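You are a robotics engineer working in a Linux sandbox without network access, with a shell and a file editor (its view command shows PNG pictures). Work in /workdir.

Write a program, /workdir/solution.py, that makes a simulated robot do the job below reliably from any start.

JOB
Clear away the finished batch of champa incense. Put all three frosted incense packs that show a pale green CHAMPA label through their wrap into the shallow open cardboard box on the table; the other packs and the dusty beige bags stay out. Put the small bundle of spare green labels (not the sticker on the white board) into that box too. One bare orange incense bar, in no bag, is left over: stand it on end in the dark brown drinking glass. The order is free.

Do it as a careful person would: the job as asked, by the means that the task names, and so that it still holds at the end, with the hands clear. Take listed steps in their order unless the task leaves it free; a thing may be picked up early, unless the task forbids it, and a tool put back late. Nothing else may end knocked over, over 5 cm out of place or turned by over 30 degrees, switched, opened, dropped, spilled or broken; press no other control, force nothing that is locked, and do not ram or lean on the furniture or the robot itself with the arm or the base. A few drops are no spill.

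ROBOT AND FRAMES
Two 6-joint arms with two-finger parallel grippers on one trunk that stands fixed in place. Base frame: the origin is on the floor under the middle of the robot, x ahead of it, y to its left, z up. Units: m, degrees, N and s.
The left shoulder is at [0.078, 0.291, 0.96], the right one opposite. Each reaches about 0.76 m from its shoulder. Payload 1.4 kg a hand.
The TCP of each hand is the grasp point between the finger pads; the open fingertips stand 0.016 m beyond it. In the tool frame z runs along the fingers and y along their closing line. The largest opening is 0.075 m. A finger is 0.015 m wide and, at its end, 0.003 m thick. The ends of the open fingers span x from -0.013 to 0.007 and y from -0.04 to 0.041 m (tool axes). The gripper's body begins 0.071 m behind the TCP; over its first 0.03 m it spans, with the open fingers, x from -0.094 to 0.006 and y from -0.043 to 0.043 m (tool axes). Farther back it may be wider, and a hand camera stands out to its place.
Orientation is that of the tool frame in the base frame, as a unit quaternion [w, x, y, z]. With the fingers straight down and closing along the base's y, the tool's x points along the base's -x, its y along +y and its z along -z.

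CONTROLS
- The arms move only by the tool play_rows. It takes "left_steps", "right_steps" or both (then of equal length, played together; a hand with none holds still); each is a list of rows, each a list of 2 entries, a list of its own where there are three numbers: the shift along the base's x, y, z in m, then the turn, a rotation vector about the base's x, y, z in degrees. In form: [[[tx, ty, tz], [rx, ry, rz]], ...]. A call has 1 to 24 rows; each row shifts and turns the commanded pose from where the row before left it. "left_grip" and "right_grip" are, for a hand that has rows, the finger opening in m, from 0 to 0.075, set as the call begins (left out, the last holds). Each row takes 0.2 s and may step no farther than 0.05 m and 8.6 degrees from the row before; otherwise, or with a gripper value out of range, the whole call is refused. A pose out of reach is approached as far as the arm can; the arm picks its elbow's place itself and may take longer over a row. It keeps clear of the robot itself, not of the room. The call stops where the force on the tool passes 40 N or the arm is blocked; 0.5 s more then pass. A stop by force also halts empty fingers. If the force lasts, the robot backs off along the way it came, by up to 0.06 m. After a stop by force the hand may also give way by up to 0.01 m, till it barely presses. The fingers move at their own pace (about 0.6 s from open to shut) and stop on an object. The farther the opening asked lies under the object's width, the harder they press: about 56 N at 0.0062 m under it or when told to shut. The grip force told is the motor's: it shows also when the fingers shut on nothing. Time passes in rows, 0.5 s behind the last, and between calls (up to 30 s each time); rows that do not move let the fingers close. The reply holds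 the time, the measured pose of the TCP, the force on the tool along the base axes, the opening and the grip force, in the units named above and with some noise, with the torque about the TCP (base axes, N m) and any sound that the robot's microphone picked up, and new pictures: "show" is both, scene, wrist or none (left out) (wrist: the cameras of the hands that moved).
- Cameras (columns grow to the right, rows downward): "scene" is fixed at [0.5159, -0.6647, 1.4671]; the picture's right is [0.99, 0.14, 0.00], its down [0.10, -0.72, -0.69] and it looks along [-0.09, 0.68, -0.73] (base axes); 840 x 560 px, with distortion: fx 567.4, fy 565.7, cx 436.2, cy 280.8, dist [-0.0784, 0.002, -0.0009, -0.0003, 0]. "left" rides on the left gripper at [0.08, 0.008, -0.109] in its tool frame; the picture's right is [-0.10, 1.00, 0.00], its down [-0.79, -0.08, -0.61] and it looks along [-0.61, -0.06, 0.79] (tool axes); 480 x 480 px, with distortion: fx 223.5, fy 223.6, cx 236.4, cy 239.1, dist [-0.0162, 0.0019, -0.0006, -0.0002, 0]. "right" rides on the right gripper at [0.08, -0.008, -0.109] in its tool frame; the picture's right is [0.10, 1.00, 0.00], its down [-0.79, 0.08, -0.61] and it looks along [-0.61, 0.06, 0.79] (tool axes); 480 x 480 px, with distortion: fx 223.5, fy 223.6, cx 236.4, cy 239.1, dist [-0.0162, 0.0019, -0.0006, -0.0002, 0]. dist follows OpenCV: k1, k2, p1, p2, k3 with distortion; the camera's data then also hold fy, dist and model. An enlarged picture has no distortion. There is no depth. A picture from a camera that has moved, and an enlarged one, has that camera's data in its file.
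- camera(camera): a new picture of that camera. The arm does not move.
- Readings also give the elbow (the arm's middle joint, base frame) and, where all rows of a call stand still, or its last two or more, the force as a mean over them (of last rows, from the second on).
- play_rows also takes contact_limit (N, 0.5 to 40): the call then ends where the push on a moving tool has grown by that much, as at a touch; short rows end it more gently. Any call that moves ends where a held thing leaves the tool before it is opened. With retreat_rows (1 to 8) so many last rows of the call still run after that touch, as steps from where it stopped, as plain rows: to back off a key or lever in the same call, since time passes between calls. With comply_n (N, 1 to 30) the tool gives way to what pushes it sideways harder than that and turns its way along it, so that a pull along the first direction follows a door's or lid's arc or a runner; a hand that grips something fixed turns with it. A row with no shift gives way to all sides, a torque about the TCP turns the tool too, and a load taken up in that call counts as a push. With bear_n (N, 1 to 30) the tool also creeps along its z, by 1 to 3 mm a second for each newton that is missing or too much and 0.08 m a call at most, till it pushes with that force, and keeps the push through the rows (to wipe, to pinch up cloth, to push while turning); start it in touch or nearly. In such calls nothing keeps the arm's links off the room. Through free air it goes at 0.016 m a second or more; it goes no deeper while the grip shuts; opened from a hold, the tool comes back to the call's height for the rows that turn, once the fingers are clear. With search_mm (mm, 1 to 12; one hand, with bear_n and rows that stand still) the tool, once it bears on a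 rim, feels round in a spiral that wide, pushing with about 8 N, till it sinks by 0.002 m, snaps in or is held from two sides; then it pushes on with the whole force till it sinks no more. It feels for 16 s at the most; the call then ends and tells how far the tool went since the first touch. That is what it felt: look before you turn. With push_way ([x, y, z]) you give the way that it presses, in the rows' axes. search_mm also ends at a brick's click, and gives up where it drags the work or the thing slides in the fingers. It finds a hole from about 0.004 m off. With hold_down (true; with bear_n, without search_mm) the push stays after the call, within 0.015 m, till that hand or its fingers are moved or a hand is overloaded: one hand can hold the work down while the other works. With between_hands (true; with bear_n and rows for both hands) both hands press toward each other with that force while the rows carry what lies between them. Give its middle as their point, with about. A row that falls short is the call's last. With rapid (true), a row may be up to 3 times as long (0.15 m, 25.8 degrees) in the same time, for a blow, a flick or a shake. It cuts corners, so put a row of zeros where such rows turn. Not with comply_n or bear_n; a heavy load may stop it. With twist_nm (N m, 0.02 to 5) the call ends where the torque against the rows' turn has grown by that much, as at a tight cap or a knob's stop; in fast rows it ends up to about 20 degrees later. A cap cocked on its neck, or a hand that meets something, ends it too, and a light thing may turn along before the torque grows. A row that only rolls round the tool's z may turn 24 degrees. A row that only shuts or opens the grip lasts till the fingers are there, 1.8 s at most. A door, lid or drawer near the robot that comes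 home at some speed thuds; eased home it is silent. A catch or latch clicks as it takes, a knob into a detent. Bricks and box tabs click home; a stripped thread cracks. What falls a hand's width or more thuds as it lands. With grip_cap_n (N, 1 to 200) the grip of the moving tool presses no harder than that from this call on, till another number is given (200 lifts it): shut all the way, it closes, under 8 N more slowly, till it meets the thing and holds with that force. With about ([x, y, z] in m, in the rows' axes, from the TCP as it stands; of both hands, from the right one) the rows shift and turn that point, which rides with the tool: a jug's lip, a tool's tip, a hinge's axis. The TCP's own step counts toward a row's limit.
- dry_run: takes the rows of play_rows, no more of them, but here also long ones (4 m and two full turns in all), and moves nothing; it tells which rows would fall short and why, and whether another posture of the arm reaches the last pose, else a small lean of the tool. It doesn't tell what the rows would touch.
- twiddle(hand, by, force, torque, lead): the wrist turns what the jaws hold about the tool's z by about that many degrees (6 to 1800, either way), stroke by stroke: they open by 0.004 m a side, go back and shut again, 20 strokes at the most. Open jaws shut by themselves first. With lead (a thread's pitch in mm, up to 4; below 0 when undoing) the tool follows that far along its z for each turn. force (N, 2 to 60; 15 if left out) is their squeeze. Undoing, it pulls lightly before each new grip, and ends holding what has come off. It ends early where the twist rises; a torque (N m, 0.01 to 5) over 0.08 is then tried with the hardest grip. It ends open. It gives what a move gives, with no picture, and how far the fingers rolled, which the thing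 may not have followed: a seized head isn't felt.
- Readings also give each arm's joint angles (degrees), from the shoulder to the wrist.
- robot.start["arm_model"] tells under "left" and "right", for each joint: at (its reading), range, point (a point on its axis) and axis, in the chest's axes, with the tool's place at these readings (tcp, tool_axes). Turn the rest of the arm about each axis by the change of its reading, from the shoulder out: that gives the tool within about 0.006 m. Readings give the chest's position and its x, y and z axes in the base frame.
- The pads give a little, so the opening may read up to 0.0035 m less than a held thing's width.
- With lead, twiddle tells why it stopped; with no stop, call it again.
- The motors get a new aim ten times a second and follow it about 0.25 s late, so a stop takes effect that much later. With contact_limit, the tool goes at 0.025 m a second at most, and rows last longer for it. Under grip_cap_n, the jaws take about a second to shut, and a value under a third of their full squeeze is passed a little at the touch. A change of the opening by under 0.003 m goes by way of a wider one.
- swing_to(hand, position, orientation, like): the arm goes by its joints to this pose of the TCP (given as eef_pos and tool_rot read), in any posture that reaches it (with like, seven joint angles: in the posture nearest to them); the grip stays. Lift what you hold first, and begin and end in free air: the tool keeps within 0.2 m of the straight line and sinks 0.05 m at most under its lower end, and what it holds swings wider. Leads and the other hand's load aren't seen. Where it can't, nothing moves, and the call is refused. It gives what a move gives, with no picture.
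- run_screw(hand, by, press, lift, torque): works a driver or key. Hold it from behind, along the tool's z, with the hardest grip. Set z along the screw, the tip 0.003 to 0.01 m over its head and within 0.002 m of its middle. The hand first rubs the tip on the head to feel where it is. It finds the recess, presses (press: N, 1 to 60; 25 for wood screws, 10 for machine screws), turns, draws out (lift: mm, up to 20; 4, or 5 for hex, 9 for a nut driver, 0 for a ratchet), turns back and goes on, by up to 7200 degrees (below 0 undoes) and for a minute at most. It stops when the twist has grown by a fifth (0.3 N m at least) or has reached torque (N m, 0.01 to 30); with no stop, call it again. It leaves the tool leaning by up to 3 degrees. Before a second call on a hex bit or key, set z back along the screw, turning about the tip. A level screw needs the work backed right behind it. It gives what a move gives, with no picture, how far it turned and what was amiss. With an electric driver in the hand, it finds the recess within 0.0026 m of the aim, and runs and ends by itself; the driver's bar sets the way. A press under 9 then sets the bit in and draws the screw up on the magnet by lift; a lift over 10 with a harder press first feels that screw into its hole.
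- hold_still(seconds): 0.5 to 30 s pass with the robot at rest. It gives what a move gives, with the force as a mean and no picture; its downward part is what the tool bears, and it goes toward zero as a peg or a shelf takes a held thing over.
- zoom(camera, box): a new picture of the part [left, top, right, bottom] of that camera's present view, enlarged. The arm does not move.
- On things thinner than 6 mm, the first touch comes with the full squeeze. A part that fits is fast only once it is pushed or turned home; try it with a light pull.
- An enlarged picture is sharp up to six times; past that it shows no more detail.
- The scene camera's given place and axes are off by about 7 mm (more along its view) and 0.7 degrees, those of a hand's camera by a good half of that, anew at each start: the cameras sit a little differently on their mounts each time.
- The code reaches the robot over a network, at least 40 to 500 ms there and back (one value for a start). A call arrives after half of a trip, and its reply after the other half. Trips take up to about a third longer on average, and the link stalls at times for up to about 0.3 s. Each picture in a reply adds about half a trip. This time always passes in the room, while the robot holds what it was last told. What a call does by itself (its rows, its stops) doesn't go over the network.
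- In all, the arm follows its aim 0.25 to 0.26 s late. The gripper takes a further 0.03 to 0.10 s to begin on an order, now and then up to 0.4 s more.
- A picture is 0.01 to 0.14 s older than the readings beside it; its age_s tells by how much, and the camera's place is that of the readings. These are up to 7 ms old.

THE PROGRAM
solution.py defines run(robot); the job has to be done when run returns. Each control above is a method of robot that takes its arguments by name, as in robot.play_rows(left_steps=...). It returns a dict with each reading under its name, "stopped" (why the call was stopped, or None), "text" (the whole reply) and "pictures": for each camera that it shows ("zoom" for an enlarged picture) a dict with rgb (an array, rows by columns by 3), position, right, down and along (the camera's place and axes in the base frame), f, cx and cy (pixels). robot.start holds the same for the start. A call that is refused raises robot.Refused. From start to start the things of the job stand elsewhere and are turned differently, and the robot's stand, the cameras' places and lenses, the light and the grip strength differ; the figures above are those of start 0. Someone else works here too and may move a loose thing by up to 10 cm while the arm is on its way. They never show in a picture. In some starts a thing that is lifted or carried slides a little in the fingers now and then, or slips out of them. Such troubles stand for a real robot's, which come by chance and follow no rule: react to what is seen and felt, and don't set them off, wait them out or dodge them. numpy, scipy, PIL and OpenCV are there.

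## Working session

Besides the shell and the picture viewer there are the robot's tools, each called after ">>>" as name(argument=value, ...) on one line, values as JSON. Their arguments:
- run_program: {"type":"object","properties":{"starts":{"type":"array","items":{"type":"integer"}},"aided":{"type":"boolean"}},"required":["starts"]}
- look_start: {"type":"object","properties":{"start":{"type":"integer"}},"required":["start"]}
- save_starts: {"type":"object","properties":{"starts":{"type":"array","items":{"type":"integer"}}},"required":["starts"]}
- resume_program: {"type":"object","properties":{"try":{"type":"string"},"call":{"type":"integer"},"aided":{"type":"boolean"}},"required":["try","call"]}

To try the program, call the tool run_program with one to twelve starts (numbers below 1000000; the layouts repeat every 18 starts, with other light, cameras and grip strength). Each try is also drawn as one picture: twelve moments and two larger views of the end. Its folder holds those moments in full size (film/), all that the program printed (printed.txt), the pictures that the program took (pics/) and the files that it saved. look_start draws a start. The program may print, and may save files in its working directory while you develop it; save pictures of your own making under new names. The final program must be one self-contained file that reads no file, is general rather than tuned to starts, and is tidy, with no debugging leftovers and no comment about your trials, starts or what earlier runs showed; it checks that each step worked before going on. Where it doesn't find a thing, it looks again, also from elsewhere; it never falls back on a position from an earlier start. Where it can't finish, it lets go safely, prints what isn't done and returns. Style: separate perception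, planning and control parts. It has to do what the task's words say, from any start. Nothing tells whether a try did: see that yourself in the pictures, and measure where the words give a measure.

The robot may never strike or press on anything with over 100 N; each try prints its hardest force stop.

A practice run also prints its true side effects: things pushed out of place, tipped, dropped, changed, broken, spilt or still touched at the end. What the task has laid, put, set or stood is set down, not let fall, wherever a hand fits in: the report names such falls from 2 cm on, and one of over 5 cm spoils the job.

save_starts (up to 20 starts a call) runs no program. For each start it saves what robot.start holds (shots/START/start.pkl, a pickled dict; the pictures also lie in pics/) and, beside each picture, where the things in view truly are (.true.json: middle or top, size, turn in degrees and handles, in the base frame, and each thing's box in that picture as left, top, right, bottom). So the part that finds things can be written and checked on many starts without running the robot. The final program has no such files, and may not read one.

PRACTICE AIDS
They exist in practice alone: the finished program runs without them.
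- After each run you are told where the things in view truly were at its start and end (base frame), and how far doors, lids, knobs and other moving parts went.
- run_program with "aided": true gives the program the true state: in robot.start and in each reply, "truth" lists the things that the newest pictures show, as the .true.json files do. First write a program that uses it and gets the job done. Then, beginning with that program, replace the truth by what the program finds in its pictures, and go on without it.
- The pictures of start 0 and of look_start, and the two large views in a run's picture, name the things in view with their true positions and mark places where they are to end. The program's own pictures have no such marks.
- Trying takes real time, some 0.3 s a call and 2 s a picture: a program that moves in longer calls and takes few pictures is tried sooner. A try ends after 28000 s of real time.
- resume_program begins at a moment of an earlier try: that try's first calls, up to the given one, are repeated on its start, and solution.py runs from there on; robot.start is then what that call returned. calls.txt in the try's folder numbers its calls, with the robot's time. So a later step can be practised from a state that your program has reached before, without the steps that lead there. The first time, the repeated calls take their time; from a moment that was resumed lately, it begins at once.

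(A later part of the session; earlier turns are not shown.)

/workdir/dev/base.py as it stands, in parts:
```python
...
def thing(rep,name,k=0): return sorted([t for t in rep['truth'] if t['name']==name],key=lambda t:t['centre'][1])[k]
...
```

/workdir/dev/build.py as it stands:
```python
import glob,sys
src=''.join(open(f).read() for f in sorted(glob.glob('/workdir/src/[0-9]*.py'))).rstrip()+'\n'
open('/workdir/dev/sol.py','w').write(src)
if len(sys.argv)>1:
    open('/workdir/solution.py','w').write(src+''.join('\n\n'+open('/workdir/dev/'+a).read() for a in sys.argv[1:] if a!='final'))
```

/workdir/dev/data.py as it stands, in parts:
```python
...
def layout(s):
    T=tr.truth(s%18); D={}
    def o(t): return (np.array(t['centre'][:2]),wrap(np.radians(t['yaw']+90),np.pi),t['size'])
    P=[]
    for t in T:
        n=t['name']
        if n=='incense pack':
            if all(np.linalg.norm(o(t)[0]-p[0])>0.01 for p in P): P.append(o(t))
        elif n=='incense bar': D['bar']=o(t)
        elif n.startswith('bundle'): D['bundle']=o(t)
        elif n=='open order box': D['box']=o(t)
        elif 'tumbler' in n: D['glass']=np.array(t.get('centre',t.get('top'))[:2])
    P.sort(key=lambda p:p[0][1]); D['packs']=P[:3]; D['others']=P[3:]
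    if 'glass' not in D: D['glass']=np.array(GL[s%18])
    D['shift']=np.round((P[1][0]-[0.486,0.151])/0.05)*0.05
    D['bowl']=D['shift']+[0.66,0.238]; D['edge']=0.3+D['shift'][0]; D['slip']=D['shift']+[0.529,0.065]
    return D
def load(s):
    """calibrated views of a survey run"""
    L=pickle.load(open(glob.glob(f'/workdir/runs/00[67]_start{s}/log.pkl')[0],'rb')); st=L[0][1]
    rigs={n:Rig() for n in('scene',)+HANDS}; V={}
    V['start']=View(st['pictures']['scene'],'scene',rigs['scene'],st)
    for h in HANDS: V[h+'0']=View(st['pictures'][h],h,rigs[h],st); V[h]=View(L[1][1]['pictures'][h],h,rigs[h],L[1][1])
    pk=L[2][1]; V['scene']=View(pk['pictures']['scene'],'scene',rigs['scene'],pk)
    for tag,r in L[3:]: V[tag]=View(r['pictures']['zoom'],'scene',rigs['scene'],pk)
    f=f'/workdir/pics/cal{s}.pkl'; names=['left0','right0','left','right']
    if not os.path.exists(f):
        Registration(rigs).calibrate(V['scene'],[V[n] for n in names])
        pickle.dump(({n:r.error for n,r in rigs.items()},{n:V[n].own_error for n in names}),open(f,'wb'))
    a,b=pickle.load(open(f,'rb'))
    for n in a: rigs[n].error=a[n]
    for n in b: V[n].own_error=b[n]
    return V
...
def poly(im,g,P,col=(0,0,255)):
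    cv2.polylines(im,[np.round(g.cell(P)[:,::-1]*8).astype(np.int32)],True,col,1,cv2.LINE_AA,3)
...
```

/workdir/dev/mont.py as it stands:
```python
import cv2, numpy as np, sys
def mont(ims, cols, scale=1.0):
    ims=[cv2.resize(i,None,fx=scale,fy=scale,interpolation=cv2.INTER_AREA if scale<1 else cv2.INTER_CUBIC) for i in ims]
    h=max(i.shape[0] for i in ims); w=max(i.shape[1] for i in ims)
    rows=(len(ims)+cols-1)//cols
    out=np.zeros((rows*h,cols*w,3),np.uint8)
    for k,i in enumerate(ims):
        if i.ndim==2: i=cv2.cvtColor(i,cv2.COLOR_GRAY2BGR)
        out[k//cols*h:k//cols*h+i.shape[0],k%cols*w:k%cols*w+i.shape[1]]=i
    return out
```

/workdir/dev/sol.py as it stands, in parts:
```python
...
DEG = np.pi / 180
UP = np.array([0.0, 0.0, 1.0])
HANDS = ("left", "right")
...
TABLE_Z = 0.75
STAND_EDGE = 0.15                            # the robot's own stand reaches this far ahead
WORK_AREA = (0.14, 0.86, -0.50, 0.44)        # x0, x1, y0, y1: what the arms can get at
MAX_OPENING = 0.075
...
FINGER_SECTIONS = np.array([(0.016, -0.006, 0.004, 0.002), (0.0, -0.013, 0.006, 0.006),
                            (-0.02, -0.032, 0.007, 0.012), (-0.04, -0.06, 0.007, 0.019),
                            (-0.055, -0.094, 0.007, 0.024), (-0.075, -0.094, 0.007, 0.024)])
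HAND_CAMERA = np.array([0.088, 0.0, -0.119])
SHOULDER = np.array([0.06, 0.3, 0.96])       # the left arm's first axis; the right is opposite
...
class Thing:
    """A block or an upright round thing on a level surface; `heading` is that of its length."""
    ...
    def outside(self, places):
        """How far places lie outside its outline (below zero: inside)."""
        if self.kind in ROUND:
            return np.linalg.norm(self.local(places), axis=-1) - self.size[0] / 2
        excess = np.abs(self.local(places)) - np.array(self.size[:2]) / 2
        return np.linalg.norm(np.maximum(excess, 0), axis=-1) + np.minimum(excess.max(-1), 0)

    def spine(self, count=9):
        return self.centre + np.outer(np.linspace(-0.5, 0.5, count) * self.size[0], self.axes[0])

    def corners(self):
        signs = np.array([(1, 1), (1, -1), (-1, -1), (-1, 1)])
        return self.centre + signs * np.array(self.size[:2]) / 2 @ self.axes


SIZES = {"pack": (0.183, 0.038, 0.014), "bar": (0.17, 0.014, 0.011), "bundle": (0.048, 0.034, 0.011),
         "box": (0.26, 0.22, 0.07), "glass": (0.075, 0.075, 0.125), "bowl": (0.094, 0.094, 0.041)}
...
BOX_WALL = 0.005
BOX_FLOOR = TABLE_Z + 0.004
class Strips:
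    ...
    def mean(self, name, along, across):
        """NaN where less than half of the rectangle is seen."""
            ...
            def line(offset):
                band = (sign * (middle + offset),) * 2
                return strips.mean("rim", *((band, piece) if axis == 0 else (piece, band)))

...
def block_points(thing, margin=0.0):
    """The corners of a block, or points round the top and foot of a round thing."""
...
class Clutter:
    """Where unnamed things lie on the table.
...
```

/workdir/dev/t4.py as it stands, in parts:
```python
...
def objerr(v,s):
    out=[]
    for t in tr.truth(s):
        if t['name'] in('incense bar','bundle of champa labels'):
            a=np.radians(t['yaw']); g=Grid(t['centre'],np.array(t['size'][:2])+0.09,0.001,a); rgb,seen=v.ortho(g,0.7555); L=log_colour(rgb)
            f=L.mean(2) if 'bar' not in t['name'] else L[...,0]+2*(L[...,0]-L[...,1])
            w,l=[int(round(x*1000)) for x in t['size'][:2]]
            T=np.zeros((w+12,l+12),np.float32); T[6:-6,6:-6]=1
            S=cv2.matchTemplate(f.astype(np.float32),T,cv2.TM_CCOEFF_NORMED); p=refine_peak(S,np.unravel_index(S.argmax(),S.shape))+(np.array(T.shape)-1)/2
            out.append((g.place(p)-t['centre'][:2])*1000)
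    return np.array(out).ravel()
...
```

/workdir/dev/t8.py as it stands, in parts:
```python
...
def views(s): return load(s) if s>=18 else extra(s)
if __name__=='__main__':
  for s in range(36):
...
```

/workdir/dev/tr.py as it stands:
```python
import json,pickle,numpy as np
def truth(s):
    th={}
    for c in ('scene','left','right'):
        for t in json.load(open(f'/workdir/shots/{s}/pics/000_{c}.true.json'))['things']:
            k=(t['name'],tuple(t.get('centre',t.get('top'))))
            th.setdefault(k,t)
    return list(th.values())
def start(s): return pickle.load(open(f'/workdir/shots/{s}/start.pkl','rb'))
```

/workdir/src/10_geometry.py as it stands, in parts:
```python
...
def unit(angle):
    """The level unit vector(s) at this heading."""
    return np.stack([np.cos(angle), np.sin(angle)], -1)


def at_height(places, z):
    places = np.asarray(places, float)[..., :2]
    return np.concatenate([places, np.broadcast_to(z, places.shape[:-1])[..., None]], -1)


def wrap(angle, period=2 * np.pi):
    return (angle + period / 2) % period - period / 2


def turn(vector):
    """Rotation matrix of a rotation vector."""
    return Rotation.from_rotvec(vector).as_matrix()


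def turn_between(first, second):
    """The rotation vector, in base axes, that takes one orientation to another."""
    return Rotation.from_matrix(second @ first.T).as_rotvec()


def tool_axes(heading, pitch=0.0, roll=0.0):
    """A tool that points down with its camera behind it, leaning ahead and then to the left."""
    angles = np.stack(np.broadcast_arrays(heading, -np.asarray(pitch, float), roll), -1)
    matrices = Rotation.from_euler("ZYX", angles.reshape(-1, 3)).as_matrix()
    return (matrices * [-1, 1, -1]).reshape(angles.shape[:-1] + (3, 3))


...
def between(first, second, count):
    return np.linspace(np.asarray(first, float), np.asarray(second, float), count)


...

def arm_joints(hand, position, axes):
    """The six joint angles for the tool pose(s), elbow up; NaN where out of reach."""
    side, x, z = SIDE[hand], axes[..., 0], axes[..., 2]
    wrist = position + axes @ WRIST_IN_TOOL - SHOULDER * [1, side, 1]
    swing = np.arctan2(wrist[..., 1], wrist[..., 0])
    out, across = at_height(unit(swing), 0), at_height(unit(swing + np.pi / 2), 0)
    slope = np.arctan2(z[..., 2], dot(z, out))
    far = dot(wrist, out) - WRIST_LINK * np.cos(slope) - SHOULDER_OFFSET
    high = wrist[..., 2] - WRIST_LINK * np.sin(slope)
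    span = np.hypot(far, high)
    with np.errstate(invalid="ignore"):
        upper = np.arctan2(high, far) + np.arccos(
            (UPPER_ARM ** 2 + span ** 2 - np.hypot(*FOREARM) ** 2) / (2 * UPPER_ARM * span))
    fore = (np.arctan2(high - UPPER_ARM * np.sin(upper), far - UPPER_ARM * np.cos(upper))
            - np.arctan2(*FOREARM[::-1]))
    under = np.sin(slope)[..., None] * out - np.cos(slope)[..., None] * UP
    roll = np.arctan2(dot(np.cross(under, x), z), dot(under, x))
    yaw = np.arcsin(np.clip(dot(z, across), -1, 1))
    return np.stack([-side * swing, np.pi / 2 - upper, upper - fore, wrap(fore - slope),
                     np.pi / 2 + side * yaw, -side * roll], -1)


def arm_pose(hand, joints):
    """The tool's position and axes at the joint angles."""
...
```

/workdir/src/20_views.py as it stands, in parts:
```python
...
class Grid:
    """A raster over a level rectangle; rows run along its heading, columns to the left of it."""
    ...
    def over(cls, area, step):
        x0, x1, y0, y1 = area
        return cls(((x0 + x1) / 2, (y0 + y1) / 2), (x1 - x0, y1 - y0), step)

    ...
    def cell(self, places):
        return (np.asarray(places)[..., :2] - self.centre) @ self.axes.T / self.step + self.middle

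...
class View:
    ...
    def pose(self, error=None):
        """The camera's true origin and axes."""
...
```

```bash
cd /workdir; cat > src/40_planning.py <<'E'
# ======================================================================================
# Planning: clearances, grasps, goals and routes
# ======================================================================================

@dataclass
class Scene:
    """What is known of the table."""
    edge: float
    clutter: Clutter
    viewpoint: np.ndarray
    box: Thing = None
    glass: Thing = None
    bowls: list = field(default_factory=list)
    loose: list = field(default_factory=list)        # things of the job that lie on the table
    boxed: list = field(default_factory=list)        # those that lie in the box
    bar_stands: bool = False


@dataclass(frozen=True)
class Action:
    """A push, or a carry to the thing's goal ("put") or to a handier place ("shift").

    Poses are (position, axes).  `grasp` is the tool's pose in the frame of the thing, whose
    origin is the middle of its underside; `goal` is that frame's pose at the end.
    """
    kind: str
    thing: Thing
    hand: str
    grasp: tuple
    opening: float
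    goal: tuple
    cost: float


JOINT_LIMITS = np.array([(-100, 110), (-50, 105), (36, 155), (-82, 83), (20, 160), (-112, 112)]).T * DEG
JOINT_COMFORT = np.array([(-70, 80), (-30, 85), (52, 130), (-68, 72), (45, 135), (-90, 90)]).T * DEG
POSTS = ((0.0, 0.0, 0.06), (0.06, 0.3, 0.07), (0.06, -0.3, 0.07))      # the trunk and the arms' feet
GLASS_FLOOR = TABLE_Z + 0.004
HOVER = {"table": 0.07, "box": 0.10, "glass": 0.16}                    # heights of the straight moves
RELEASE_SLACK = 0.005
PUSH_OPENING = 0.008
WORST_COST = 14.0


def frame(thing):
    return at_height(thing.centre, thing.foot), turn(thing.heading * UP)


def compose(outer, inner):
    """A pose given in the frame of another one, in the base frame."""
    return outer[0] + (outer[1] @ inner[0][..., None])[..., 0], outer[1] @ inner[1]


def raised(pose, height):
    return pose[0] + np.asarray(height)[..., None] * UP, pose[1]


def pick_out(poses, index):
    return poses[0][index], poses[1][index]


def table_of(*values):
    """Every combination of the values, as one array for each."""
    return np.array(list(itertools.product(*values)), float).T


def outline(size):
    """Points round and along the underside of a block, in its own frame."""
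    along = np.linspace(-0.5, 0.5, int(size[0] / 0.02) + 2) * size[0]
    return np.array([(x, y, 0.0) for x in along for y in (-size[1] / 2, 0, size[1] / 2)])


def hand_shape():
    """Spheres on a shut hand: x, y, z, radius, and the side of the finger that each rides on."""
    spheres = []
    for side, z in itertools.product((-1, 1), (0.016, 0.008, 0.0, -0.01, -0.02, -0.04, -0.055)):
        low, high, thickness = (np.interp(-z, -FINGER_SECTIONS[:, 0], FINGER_SECTIONS[:, k]) for k in (1, 2, 3))
        for x in np.linspace(low, high, int((high - low) / 0.03) + 2):
            spheres += [(x, side * y, z, 0.0, side) for y in ((0.0, thickness) if z >= 0 else (thickness,))]
    spheres += [(x, y, -0.085, 0.012, 0) for x in (-0.086, -0.058, -0.03, -0.002) for y in (-0.04, 0, 0.04)]
    spheres += [(-0.044, 0, -0.12, 0.035, 0), (-0.044, 0, -0.166, 0.07, 0), (-0.044, 0, -0.24, 0.055, 0),
                (0.03, 0, -0.122, 0.014, 0), (0.058, 0, -0.122, 0.014, 0), (*HAND_CAMERA, 0.024, 0)]
    return np.array(spheres)


HAND_SHAPE = hand_shape()


def hand_points(pose, opening):
    local = HAND_SHAPE[:, :3] + np.asarray(opening)[..., None, None] / 2 * HAND_SHAPE[:, 4:] * [0, 1, 0]
    return pose[0][..., None, :] + local @ np.swapaxes(pose[1], -1, -2)


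def held_points(action):
    """The outline of a held thing in the tool frame."""
    return (outline(action.thing.size) - action.grasp[0]) @ action.grasp[1]


def joint_cost(joints):
    """Nothing in comfort, one for each joint at its limit, and no end beyond it or out of reach."""
    strain = np.maximum(((joints[..., None, :] - JOINT_COMFORT) / (JOINT_LIMITS - JOINT_COMFORT)).max(-2), 0)
    return np.where((strain <= 1).all(-1), (strain ** 2).sum(-1), np.inf)


class Room:
    """The things on the table as layers: each a raster of distances, a height and a wanted gap."""

    GRID = Grid.over((-0.08, 0.9, -0.6, 0.6), 0.002)
    FLAT, CLUTTER, BOWLS, BOX, GLASS, POSTS, BOXED, TABLE = range(8)
    WANTED = np.array([0.007, 0.007, 0.025, 0.025, 0.045, 0.03, 0.02, 0.025], np.float32)
    COSTLY = np.array([0.001, 0.001, 0.011, 0.013, 0.025, 0.015, 0.008, 0.011], np.float32)
    MOST = np.array([5, 4] + [np.inf] * 6, np.float32)

    def __init__(self, scene, without=None):
        places = self.GRID.places()
        flat = [thing for thing in scene.loose if thing is not without]

        def nearest(things):
            return np.min([thing.outside(places) for thing in things if thing] + [np.ones(self.GRID.shape)], 0)

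        def top(things, least):
            return max([thing.foot + thing.size[2] for thing in things if thing] + [TABLE_Z + least])

        cells = np.moveaxis(scene.clutter.grid.cell(places), -1, 0)
        taken = ndimage.map_coordinates(scene.clutter.taken, cells, order=0)
        clutter = (ndimage.distance_transform_edt(~taken) - ndimage.distance_transform_edt(taken)) * self.GRID.step
        posts = np.min([np.linalg.norm(places - post[:2], axis=-1) - post[2] for post in POSTS], 0)
        layers = [(nearest(flat), top(flat, 0.014)), (clutter, TABLE_Z + 0.022),
                  (nearest(scene.bowls), TABLE_Z + 0.048),
                  (np.abs(nearest([scene.box]) + BOX_WALL / 2) - BOX_WALL / 2, top([scene.box], 0)),
                  (nearest([scene.glass]) - 0.012 * scene.bar_stands, top([scene.glass], 0.175 * scene.bar_stands)),
                  (posts, SHOULDER[2] + 0.04), (nearest(scene.boxed), top(scene.boxed, 0)),
                  (-np.ones(self.GRID.shape), TABLE_Z)]
        self.distances = np.dstack([distance for distance, _ in layers]).astype(np.float32)
        self.tops = np.array([height for _, height in layers], np.float32)

    def gaps(self, points):
        """The distance of each point from each layer."""
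        cells = np.clip(np.rint(self.GRID.cell(points)).astype(int), 0, np.array(self.GRID.shape) - 1)
        beside = self.distances[cells[..., 0], cells[..., 1]]
        above = points[..., 2:].astype(np.float32) - self.tops
        return np.where((beside > 0) & (above > 0), np.hypot(beside, above), np.maximum(beside, above))

    def price(self, gaps):
        """The cost of the least gaps to the layers: nothing where wanted, one where costly."""
        lack = np.maximum(self.WANTED - gaps, 0) / (self.WANTED - self.COSTLY)
        return np.minimum(lack ** 3, self.MOST).sum(-1)

    def hand_gaps(self, pose, opening, touching):
        """A hand's least gaps; if `touching`, its fingers may meet the table and what is boxed."""
        gaps = self.gaps(hand_points(pose, opening)) - HAND_SHAPE[:, 3:4].astype(np.float32)
        if touching:
            gaps[..., HAND_SHAPE[:, 4] != 0, self.BOXED:] = 1
        return gaps.min(-2)

    def hidden(self, places, viewpoint):
        """The share of places on the table that the box or the glass hides from a viewpoint."""
        points = at_height(places, TABLE_Z + 0.01)[..., None, :]
        rays = (viewpoint - points) / (viewpoint[2] - points[..., 2:])
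        gaps = self.gaps(points + rays * np.arange(0, 0.115, 0.005)[:, None])
        return (gaps[..., [self.BOX, self.GLASS]].min((-1, -2)) < 0.003).mean(-1)


def finger_poses(offset, heading, pitch):
    """Tool poses in a thing's frame whose fingertips stand on the table at an offset along it."""
    axes = tool_axes(heading, pitch)
    tips = np.array([(x, 0, z) for z, *ends, _ in FINGER_SECTIONS[:2] for x in ends])
    position = offset[:, None] * [1, 0, 0] - axes @ [-0.002, 0, 0.009]
    position[:, 2] = -(axes[:, 2] @ tips.T).min(1)
    return position, axes


def grasps_for(thing):
    """Ways to pinch a thing from above: the tool's poses, the widths pinched, and their costs."""
    half = thing.size[0] / 2
    offsets = {"pack": {0.0: 0.0, 0.012: 0.1, 0.024: 0.4, 0.034: 1.0}, "bundle": {0.0: 0.0},
               "bar": {0.0: 0.0, 0.03: 0.05, half - 0.027: 0.1, half - 0.021: 0.3, half - 0.015: 1.0}}[thing.kind]
    quarters = (0, 1, 2, 3) if thing.kind == "bundle" else (0, 2)
    offset, quarter, pitch = table_of(sorted({*offsets, *(-o for o in offsets)}), quarters, np.arange(-20, 51, 5))
    cost = np.array([offsets[abs(o)] for o in offset]) + (pitch / 55) ** 2
    width = np.where(quarter % 2, thing.size[0], thing.size[1])
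    return finger_poses(offset, quarter * np.pi / 2, pitch * DEG), width, cost


def level_poses(places, headings, foot):
    return at_height(places, foot), turn(headings[:, None] * UP)


def outlines(poses, size):
    return poses[0][:, None] + outline(size) @ np.swapaxes(poses[1], -1, -2)


def box_goals(scene, room, thing):
    """Poses in the box and their costs: clear of the walls, and beside the others if it can be."""
    box, long = scene.box, thing.kind == "pack"
    along, across, angle = table_of(np.linspace(-1, 1, 3) * (0.014 if long else 0.06),
                                    np.linspace(-1, 1, 7) * 0.046, np.arange(0, 360, 10 if long else 15) * DEG)
    poses = level_poses(box.centre + np.c_[along, across] @ box.axes, box.heading + angle, BOX_FLOOR)
    points = outlines(poses, thing.size)
    walls = np.where(np.arange(8) == room.BOX, -box.outside(points).max(1, keepdims=True) - BOX_WALL, 1)
    cost = room.price(walls) + long * (np.abs(wrap(angle, np.pi)) + 0.4 * (1 - np.abs(across) / 0.046))
    crowded = np.zeros(len(cost))
    for other in scene.boxed:
        gap = other.outside(points).min(1)
        crowded = np.maximum(crowded, np.clip((0.012 - gap) / 0.012, 0, 1))
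        poses[0][:, 2] = np.maximum(poses[0][:, 2], (gap < 0.002) * (other.foot + other.size[2]))
    cost += 0.8 * crowded + 20 * (poses[0][:, 2] - BOX_FLOOR)
    keep = np.argsort(cost)[:300]
    return pick_out(poses, keep), cost[keep]


def glass_goals(scene, bar):
    """Poses of the bar on end in the glass, better where the hand does not hide it."""
    heading, end, lean = table_of(np.arange(0, 360, 8) * DEG, (-1, 1), np.array([-4, 0, 4, 8]) * DEG)
    ahead = at_height(unit(heading), 0)
    up = np.cos(lean)[:, None] * UP + np.sin(lean)[:, None] * ahead
    back = np.sin(lean)[:, None] * UP - np.cos(lean)[:, None] * ahead
    length = end[:, None] * up
    foot = at_height(scene.glass.centre, GLASS_FLOOR) - 0.04 * lean[:, None] * ahead
    middle = foot + bar.size[0] / 2 * up - bar.size[2] / 2 * back
    sight = scene.viewpoint[:2] - scene.glass.centre
    behind = np.clip(-unit(heading) @ sight / np.linalg.norm(sight) - 0.5, 0, 0.35) / 0.35
    return (middle, np.stack([length, np.cross(back, length), back], -1)), (lean / 0.14) ** 2 + behind


def rests_safely(scene, centres, ends):
    """Whether a thing with these middles and outlines is well on the table and off the robot."""
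    return (centres[..., 0] > scene.edge + 0.035) & (ends[..., 0].min(-1) > STAND_EDGE + 0.005)


def table_goals(scene, room, thing, count=360):
    """Free places on the table, in the scene camera's sight, where a thing may be laid down."""
    random = np.random.default_rng(0)
    places = random.uniform((scene.edge + 0.04, -0.35), (0.62, 0.36), (12000, 2))
    poses = level_poses(places, random.uniform(0, 2 * np.pi, len(places)), TABLE_Z)
    points = outlines(poses, thing.size)
    gaps = room.gaps(points).min(1) - 0.014
    gaps[:, room.BOXED:] = 1
    overhang = np.maximum(scene.edge + 0.01 - points[..., 0].min(1), 0)
    cost = room.price(gaps) + (overhang / 0.05) ** 2
    free = (cost < 1.5) & rests_safely(scene, places, points) & (scene.box.outside(places) > 0)
    keep = np.flatnonzero(free)[:count]
    return pick_out(poses, keep), cost[keep] + 2 * room.hidden(points[keep, ::4], scene.viewpoint)


class Planner:
    """Chooses the next action; `offsets` tell for each arm how its joints differ from their readings."""

    ORDER = {"bar": 0.0, "pack": 2.5, "bundle": 6.0}
    DETOUR = 1.2

    def __init__(self, scene, offsets, failures):
        self.scene, self.offsets, self.failures = scene, offsets, failures
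        self.random = np.random.default_rng(sum(failures.values()))

    def next_action(self):
        options = [action for thing in self.scene.loose for action in self._options(thing)
                   if action.cost < WORST_COST]
        return min(options, default=None, key=lambda a: (
            a.cost + self.ORDER[a.thing.kind] + self.failures[a.thing.kind] * self.random.random()))

    def new_goal(self, action):
        """Where to go with a thing that is already held, after the table has changed."""
        room = Room(self.scene, action.thing)
        grasp, width = pick_out(action.grasp, None), np.array([action.thing.size[1]])
        choices = []
        for kind, (goals, cost, hover) in (("put", self._final_goals(room, action.thing)),
                                           ("shift", self._table_goals(room, action.thing))):
            cost = cost + self._laying(room, action.hand, goals, grasp, width, hover)[:, 0] + 4 * (kind == "shift")
            if len(cost):
                choices.append(replace(action, kind=kind, goal=pick_out(goals, cost.argmin()), cost=cost.min()))
        return min(choices, key=lambda a: a.cost)

    def _options(self, thing):
        room = Room(self.scene, thing)
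        grasps, widths, grasp_cost = grasps_for(thing)
        grasp_cost = grasp_cost + 0.4 * self.failures[thing.kind] * self.random.random(len(widths))
        picks = {hand: self._picking(room, hand, thing, grasps, widths) for hand in HANDS}
        goals, goal_cost, hover = self._final_goals(room, thing)
        puts = {hand: self._laying(room, hand, goals, grasps, widths, hover) + goal_cost[:, None] for hand in HANDS}

        def best(kind, hand, places, costs):
            pick_cost, opening = picks[hand]
            total = costs + pick_cost + grasp_cost
            place, grasp = np.unravel_index(total.argmin(), total.shape)
            return Action(kind, thing, hand, pick_out(grasps, grasp), float(opening[grasp]),
                          pick_out(places, place), float(total.min()))

        options = [best("put", hand, goals, puts[hand]) for hand in HANDS]
        least = min((puts[hand] + grasp_cost).min() for hand in HANDS)
        if min(action.cost for action in options) < least + self.DETOUR:
            return options
        spots, spot_cost, hover = self._table_goals(room, thing)
        if len(spot_cost):
            layings = {hand: self._laying(room, hand, spots, grasps, widths, hover) for hand in HANDS}
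            onward = np.min([(layings[hand] + puts[hand].min(0) + grasp_cost).min(1) for hand in HANDS], 0)
            options += [best("shift", hand, spots, layings[hand] + (spot_cost + onward + self.DETOUR)[:, None])
                        for hand in HANDS]
        if thing.kind == "pack":
            options += self._pushes(room, thing, least + 2 * self.DETOUR)
        return options

    def _final_goals(self, room, thing):
        if thing.kind == "bar":
            return (*glass_goals(self.scene, thing), HOVER["glass"])
        return (*box_goals(self.scene, room, thing), HOVER["box"])

    def _table_goals(self, room, thing):
        return (*table_goals(self.scene, room, thing), HOVER["table"])

    def _standing(self, room, hand, poses, opening, hover):
        """The cost of coming straight down into each of the tool poses."""
        cost = np.maximum(*(joint_cost(arm_joints(hand, *raised(poses, height)) - self.offsets[hand])
                            for height in (0.0, hover)))
        opening = np.broadcast_to(opening, cost.shape)
        reached = np.argwhere(np.isfinite(cost))
        for first in range(0, len(reached), 1000):
            some = tuple(reached[first:first + 1000].T)
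            cost[some] += room.price(room.hand_gaps(pick_out(poses, some), opening[some], touching=True))
        return cost

    def _picking(self, room, hand, thing, grasps, widths):
        """For each grasp its cost where the thing lies, and the opening to come down with."""
        poses = compose(frame(thing), grasps)
        openings = np.minimum(widths + 2 * np.array([[0.016], [0.011], [0.008], [0.005]]), MAX_OPENING)
        costs = np.array([self._standing(room, hand, poses, opening, HOVER["table"]) for opening in openings])
        costs += (0.005 / (openings - widths) * 2) ** 3
        return costs.min(0), openings[costs.argmin(0), np.arange(len(widths))]

    def _laying(self, room, hand, goals, grasps, widths, hover):
        """The cost of each goal (rows) with each grasp (columns)."""
        poses = compose(pick_out(goals, np.s_[:, None]), grasps)
        return self._standing(room, hand, poses, widths + 2 * RELEASE_SLACK, hover)

    def _pushes(self, room, pack, onward):
        """Ways to slide a pack lengthwise out from between its neighbours."""
        whole = Room(self.scene)
        grasps, widths, grasp_cost = grasps_for(pack)
        touching = sum(other is not pack and other.outside(pack.spine()).min() < pack.size[1] / 2 + 0.012
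                       for other in self.scene.loose)
        options = []
        for way, distance in itertools.product((-1, 1), (0.08, 0.1, 0.12, 0.14)):
            moved = replace(pack, centre=pack.centre + way * distance * pack.axes[0])
            if not rests_safely(self.scene, moved.centre, moved.corners()):
                continue
            swept = replace(moved, size=(pack.size[0], pack.size[1] - 0.026, 0))
            lane = room.gaps(outlines(pick_out(frame(swept), None), swept.size)[0]).min(0)
            lane[room.BOXED:] = 1
            later = min((self._picking(room, hand, moved, grasps, widths)[0] + grasp_cost).min() for hand in HANDS)
            shared = onward + room.price(lane) + later + 3 * distance - 0.5 * touching
            gap, quarter, pitch = table_of((0.018, 0.026), (0, 2), np.arange(0, 41, 5))
            fingers = finger_poses(-way * (pack.size[0] / 2 + gap), quarter * np.pi / 2, pitch * DEG)
            start = compose(frame(pack), fingers)
            travel = way * (distance + gap - 0.004)[:, None] * at_height(pack.axes[0], 0)
            for hand in HANDS:
                cost = shared + (pitch / 55) ** 2 + np.max([self._standing(
                    whole if share == 0 else room, hand, (start[0] + share * travel, start[1]), PUSH_OPENING,
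                    HOVER["table"]) for share in (0, 0.33, 0.67, 1)], 0)
                best = cost.argmin()
                end = replace(pack, centre=pack.centre + travel[best, :2])
                options.append(Action("push", pack, hand, pick_out(fingers, best), PUSH_OPENING, frame(end),
                                      float(cost[best])))
        return options


def straight(hand, first, second, count=12):
    """The joint angles along a straight line from one tool pose to another."""
    shares = np.linspace(0, 1, count + 1)[:, None]
    return arm_joints(hand, first[0] + shares * (second[0] - first[0]),
                      turn(shares * turn_between(first[1], second[1])) @ first[1])


def find_route(room, hand, start, goal, offsets, opening, held=None):
    """A short path of joint angles that keeps the hand, and what it holds, well clear of things."""
    random = np.random.default_rng(0)
    shares = np.linspace(0, 1, 40)[:, None]
    bezier = np.hstack([(1 - shares) ** 3, 3 * shares * (1 - shares) ** 2, 3 * shares ** 2 * (1 - shares), shares ** 3])
    margin = 0.018 * np.minimum(1, 8 * np.minimum(shares, 1 - shares))
    best = between(start, goal, 4)
    for spread in (16 * DEG, 10 * DEG, 5 * DEG, 3 * DEG):
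        noise = random.normal(0, spread, (80, 4, 6)) * random.random((80, 1, 1))
        noise += random.normal(0, spread, (80, 4, 1)) * [0, -1, 0, 1, 0, 0]
        noise[0] = noise[:, 0] = noise[:, 3] = 0
        paths = bezier @ (best + noise)
        position, axes = arm_pose(hand, paths)
        gaps = room.hand_gaps((position, axes), opening, touching=False)
        if held is not None:
            gaps = np.minimum(gaps, room.gaps(position[..., None, :] + held @ np.swapaxes(axes, -1, -2)).min(-2))
        gaps[..., :room.BOWLS] -= 0.012
        risk = room.price(gaps - margin) + np.minimum(joint_cost(paths - offsets), 20)
        length = np.linalg.norm(np.diff(paths, axis=1), axis=-1).sum(1)
        best = best + noise[np.argmin(4 * risk.mean(1) + 0.5 * risk.max(1) + 0.5 * length)]
    return bezier @ best


E
cd dev; python build.py; cat > t17.py <<'E'
from data import *
import sys,collections
def truth_scene(s):
    D=layout(s); T=tr.truth(s%18)
    def th(k,o): return Thing(k,o[0],o[1],(max(o[2][:2]),min(o[2][:2]),o[2][2]))
    cl=Clutter(D['edge']); P=cl.grid.places(); cl.taken[:]=False
    for t in T:
        if 'centre' not in t or 'size' not in t: continue
        n=t['name']; c=np.array(t['centre'][:2])
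        if n in('incense bar','open order box','packing tape roll','small steel bowl','tape strip') or 'tumbler' in n or n.startswith('bundle of ch') or t['centre'][2]<0.745: continue
        if n=='incense pack' and any(np.linalg.norm(c-p[0])<0.01 for p in D['packs']): continue
        cl.taken|=Thing('x',c,np.radians(t['yaw']),tuple(t['size'])).outside(P)<0
    b=D['box']; 
    return Scene(D['edge'],cl,np.array(tr.start(s%18)['pictures']['scene']['position']),Thing('box',b[0],b[1],SIZES['box']),Thing('glass',D['glass'],0,SIZES['glass']),
      [Thing('bowl',D['bowl'],0,SIZES['bowl']),Thing('bowl',D['shift']+[0.437,-0.471],0,SIZES['bowl'])],[th('bar',D['bar']),th('bundle',D['bundle'])]+[th('pack',p) for p in D['packs']])
def describe(a):
    p,R=compose(frame(a.thing),a.grasp); return f"{a.kind}:{a.thing.kind[:3]}:{a.hand[0]} p{np.degrees(np.arcsin(-R[2,0])):.0f} o{a.grasp[0][0]*1000:.0f} w{a.opening*1000:.0f} c{a.cost:.1f}"
def draw(sc,acts,f):
    g=Grid.over(WORK_AREA,0.0015); im=np.zeros(g.shape+(3,),np.uint8); im[:]=40
    c=np.moveaxis(sc.clutter.grid.cell(g.places()),-1,0); im[ndimage.map_coordinates(sc.clutter.taken,c,order=0)]=90; im[g.places()[...,0]<sc.edge]=0
    for t in [sc.box,sc.glass]+sc.bowls: B=block_points(t); poly(im,g,B[:len(B)//2],(0,160,255))
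    for k,a in enumerate(acts):
        col=[(255,255,255),(0,255,0),(255,128,0),(0,255,255),(255,0,255),(128,128,255),(255,255,0),(0,0,255)][k%8]
        poly(im,g,a.thing.corners(),col)
        for fr in(frame(a.thing),a.goal):
            P=hand_points(compose(fr,a.grasp),a.opening); cv2.line(im,*[tuple(g.cell(x)[::-1].astype(int).tolist()) for x in(compose(fr,a.grasp)[0],P[-1])],col,1); cv2.circle(im,tuple(g.cell(P[-1])[::-1].astype(int).tolist()),8,col,1)
        if a.kind!='push': poly(im,g,outlines(pick_out(a.goal,None),a.thing.size)[0][[0,2,-1,-3]],col)
    cv2.putText(im,f,(5,20),0,0.6,(255,255,255),1)
    return im[::1]
def simulate(sc,name,routes=False):
    import copy; sc0=copy.copy(sc); acts=[]; t=time.time(); off={h:np.zeros(6) for h in HANDS}
    while sc.loose and len(acts)<14:
        a=Planner(sc,off,collections.Counter()).next_action()
        if a is None: break
        acts.append(a); sc.loose=[x for x in sc.loose if x is not a.thing]
        n=replace(a.thing,centre=a.goal[0][:2],heading=np.arctan2(a.goal[1][1,0],a.goal[1][0,0]),foot=a.goal[0][2])
        if a.kind=='push': d=n.centre-a.thing.centre; n=replace(n,centre=n.centre-d/np.linalg.norm(d)*0.018)
        if a.kind!='put': sc.loose.append(n)
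        elif a.thing.kind=='bar': sc.bar_stands=True
        else: sc.boxed.append(n)
    print(name,'%.0fs'%(time.time()-t),'LEFT %s'%[x.kind for x in sc.loose] if sc.loose else '',' | '.join(map(describe,acts)),flush=True)
    cv2.imwrite(f'../pics/p{name}.png',draw(sc0,acts,str(name)))
if __name__=='__main__':
  for s in eval(sys.argv[1]): simulate(truth_scene(s),s)
E
python t17.py "range(0,18,2)" > ../pics/a.txt 2>&1 & python t17.py "range(1,18,2)" > ../pics/b.txt 2>&1; wait; cat ../pics/a.txt ../pics/b.txt
```

```text
0 36s  put:pac:r p10 o-4 w68 c0.2 | shift:bar:l p10 o-4 w46 c3.0 | put:bar:r p-5 o-69 w46 c1.8 | push:pac:l p20 o105 w8 c2.5 | shift:pac:l p-0 o-2 w66 c1.4 | put:pac:r p5 o-3 w66 c0.2 | shift:pac:l p-0 o-2 w74 c2.5 | put:pac:r p5 o3 w74 c1.2 | put:bun:l p50 o-0 w58 c11.0
2 21s  put:bar:l p-5 o69 w46 c1.8 | put:pac:r p15 o-4 w68 c0.3 | push:pac:l p15 o106 w8 c2.4 | put:pac:l p15 o-16 w74 c0.8 | put:pac:l p20 o-5 w66 c1.5 | put:bun:l p40 o-7 w50 c5.0
4 30s  put:bar:l p-5 o69 w46 c1.8 | push:pac:l p-0 o109 w8 c2.1 | put:pac:l p15 o-4 w68 c0.6 | shift:pac:l p-5 o-13 w66 c1.5 | put:pac:r p-0 o-2 w66 c0.2 | put:pac:l p20 o-17 w74 c1.6 | put:bun:l p20 o-5 w50 c2.2
6 36s  shift:bar:l p5 o-3 w46 c3.0 | put:bar:l p-5 o69 w46 c1.8 | push:pac:l p-0 o-121 w8 c2.1 | put:pac:l p35 o-31 w68 c1.1 | shift:pac:l p-0 o-2 w64 c1.4 | put:pac:r p-0 o2 w74 c0.2 | put:pac:l p35 o-19 w66 c2.2 | put:bun:l p45 o-8 w66 c3.0
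8 28s  put:bar:l p-5 o69 w46 c1.9 | push:pac:l p25 o105 w8 c2.2 | put:pac:l p25 o-30 w68 c1.0 | shift:pac:l p-0 o-2 w66 c1.4 | put:pac:r p10 o-4 w66 c0.2 | put:pac:l p30 o-18 w74 c1.8 | put:bun:l p40 o-7 w44 c13.0
10 24s  put:bar:l p-5 o69 w46 c1.8 | push:pac:l p-0 o-113 w8 c2.0 | put:pac:l p5 o-3 w64 c0.2 | put:pac:l p-15 o-12 w68 c1.3 | put:pac:l p10 o-4 w66 c1.3 | put:bun:l p20 o-5 w50 c4.5
12 25s  put:bar:r p-10 o-70 w46 c1.9 | push:pac:l p-0 o-113 w8 c2.2 | put:pac:l p35 o-31 w68 c1.4 | shift:pac:l p-0 o-2 w64 c1.4 | put:pac:r p5 o3 w74 c0.2 | put:pac:l p40 o-31 w66 c2.4 | put:bun:l p40 o-7 w66 c2.0
14 27s  put:bar:l p-5 o69 w46 c2.4 | push:pac:l p-0 o-121 w8 c2.0 | put:pac:l p25 o-30 w68 c0.8 | shift:pac:l p10 o-4 w66 c1.4 | put:pac:r p-0 o2 w66 c0.2 | put:pac:l p30 o-18 w74 c1.9 | shift:bun:l p-20 o0 w64 c4.7 | put:bun:r p-5 o1 w66 c1.2
16 35s  shift:bar:l p20 o-63 w30 c3.5 | put:bar:r p-10 o-70 w36 c2.0 | push:pac:l p10 o107 w8 c2.0 | put:pac:l p15 o-16 w68 c0.7 | shift:pac:l p-0 o-2 w66 c1.4 | put:pac:r p10 o-4 w66 c0.2 | put:pac:l p20 o-17 w74 c1.6 | put:bun:l p-20 o-1 w66 c2.3
1 22s  put:bar:r p-15 o-70 w46 c2.4 | push:pac:l p15 o107 w8 c2.1 | put:pac:r p-10 o0 w66 c0.7 | put:pac:r p25 o-30 w68 c1.3 | put:pac:l p30 o-18 w74 c2.0 | put:bun:l p40 o-7 w56 c2.1
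3 44s  shift:bar:l p5 o-33 w46 c3.1 | put:bar:l p-5 o69 w46 c1.8 | push:pac:l p25 o113 w8 c2.2 | shift:pac:l p-0 o-2 w68 c1.4 | put:pac:r p-0 o2 w68 c0.2 | shift:pac:l p-0 o-2 w66 c1.4 | put:pac:r p-0 o2 w66 c0.2 | shift:pac:l p-0 o-2 w64 c2.5 | put:pac:r p-0 o2 w74 c1.2 | put:bun:l p35 o0 w58 c6.9
5 40s  shift:bar:r p15 o-62 w36 c3.2 | put:bar:l p-5 o-69 w46 c1.8 | push:pac:l p25 o105 w8 c2.2 | shift:pac:l p-0 o-2 w66 c1.4 | put:pac:r p10 o-4 w66 c0.2 | shift:pac:l p5 o-3 w68 c1.4 | put:pac:r p5 o3 w68 c0.2 | put:pac:l p35 o-19 w74 c2.1 | put:bun:l p45 o0 w58 c12.4
7 27s  put:bar:r p5 o-67 w46 c2.4 | push:pac:l p15 o107 w8 c2.1 | put:pac:r p-10 o0 w66 c0.7 | put:pac:r p30 o-30 w68 c1.0 | put:pac:l p40 o-19 w74 c2.4 | shift:bun:l p25 o0 w64 c7.9 | put:bun:r p-0 o-2 w66 c1.1
9 38s  put:pac:r p-0 o-2 w68 c0.2 | shift:bar:l p-0 o-2 w46 c3.0 | put:bar:r p-5 o69 w46 c1.8 | push:pac:l p15 o106 w8 c2.4 | shift:pac:l p-0 o-2 w66 c1.4 | put:pac:r p-0 o2 w66 c0.2 | shift:pac:l p-0 o-2 w74 c2.4 | put:pac:r p-0 o2 w74 c1.2 | shift:bun:l p40 o-0 w58 c4.9 | put:bun:r p-0 o2 w66 c1.2
11 27s  put:bar:r p-5 o-69 w46 c1.8 | push:pac:l p-0 o-113 w8 c2.0 | put:pac:l p15 o-28 w68 c0.7 | shift:pac:l p10 o-4 w66 c1.4 | put:pac:r p-0 o2 w66 c0.2 | put:pac:l p20 o-17 w74 c1.6 | put:bun:l p35 o0 w58 c7.5
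13 25s  push:pac:l p-0 o-121 w8 c2.1 | put:pac:l p15 o-28 w68 c0.7 | put:pac:l p25 o-30 w74 c1.0 | put:pac:l p20 o-17 w66 c1.5 | put:bun:l p40 o0 w70 c2.3 | shift:bar:r p40 o-71 w24 c9.1 | put:bar:l p-5 o69 w46 c1.8
15 44s  shift:bar:l p10 o-34 w46 c3.1 | put:bar:r p-5 o-69 w46 c1.8 | push:pac:l p25 o105 w8 c2.2 | shift:pac:l p-0 o-2 w66 c1.4 | put:pac:r p-0 o2 w66 c0.2 | shift:pac:l p5 o-3 w68 c1.4 | put:pac:r p-0 o2 w68 c0.2 | shift:pac:l p-0 o-2 w64 c2.5 | put:pac:r p-0 o2 w74 c1.2 | put:bun:l p45 o-0 w64 c4.8
17 29s  put:bar:r p-10 o-70 w46 c1.9 | push:pac:l p-0 o-121 w8 c2.1 | put:pac:r p30 o-30 w68 c1.2 | shift:pac:l p-0 o-2 w64 c1.4 | put:pac:r p-0 o2 w74 c0.2 | shift:pac:l p15 o-4 w66 c2.5 | put:pac:r p-0 o2 w66 c1.2 | put:bun:l p35 o-7 w66 c2.0
```

```bash
cd /workdir/dev; cat > t18.py <<'E'
from t17 import *
np.set_printoptions(precision=0,suppress=True,linewidth=200)
for s in (0,3,5,7,8,11,15,2,10):
    sc=truth_scene(s); b=sc.loose[1]; sc.loose=[b]; sc.bar_stands=True; room=Room(sc,b); P=Planner(sc,{h:np.zeros(6) for h in HANDS},collections.Counter())
    G,W,C=grasps_for(b); c,o=P._picking(room,'left',b,G,W); k=(c+C).argmin(); pose=compose(frame(b),pick_out(G,k))
    print(s,'c %.1f'%c[k],'pitch %.0f'%np.degrees(np.arcsin(-pose[1][2,0])),'open',o[k].round(3),np.degrees(arm_joints('left',*pose)),'gaps',room.hand_gaps(pose,o[k],True)*1000)
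cv2.imwrite('../pics/m.png',mont([cv2.imread(f'../pics/p{s}.png') for s in (0,5,8,13)],2))
E
python t18.py
```

```text
0 c 8.5 pitch 50 open 0.058 [ 20.  72.  51.  14. 119.  28.] gaps [940.  85.  14. 175.  36. 392. 942.  -2.]
3 c 5.3 pitch 35 open 0.058 [10. 65. 57. 23. 84. -9.] gaps [943.  32.   2. 257. 122. 366. 945.  38.]
5 c 10.1 pitch 45 open 0.058 [13. 71. 52. 13. 82. -8.] gaps [941.   2.  -3. 146. 107. 384. 943.  12.]
7 c 5.5 pitch 25 open 0.064 [16. 67. 50. 38. 87. -6.] gaps [945.  48.   1. 215. 127. 348. 947.  63.]
8 c 11.1 pitch 40 open 0.044 [ 9. 71. 49. 20. 89. -1.] gaps [942.  30.  -5. 256.  75. 387. 944.  25.]
11 c 6.0 pitch 35 open 0.058 [11. 66. 57. 23. 95.  8.] gaps [943.  59.   1. 236.  97. 367. 945.  38.]
15 c 2.2 pitch 45 open 0.064 [ 21.  69.  53.  22. 120.  35.] gaps [941.  68.  10. 181.  96. 389. 943.  12.]
2 c 3.1 pitch 40 open 0.05 [ 14.  51.  88.   5. 109.  24.] gaps [942.  60.   5. 179. 120. 311. 944.  25.]
10 c 3.3 pitch 20 open 0.05 [10. 66. 52. 43. 87. -9.] gaps [945.  63.   5. 194. 147. 332. 947.  74.]
```

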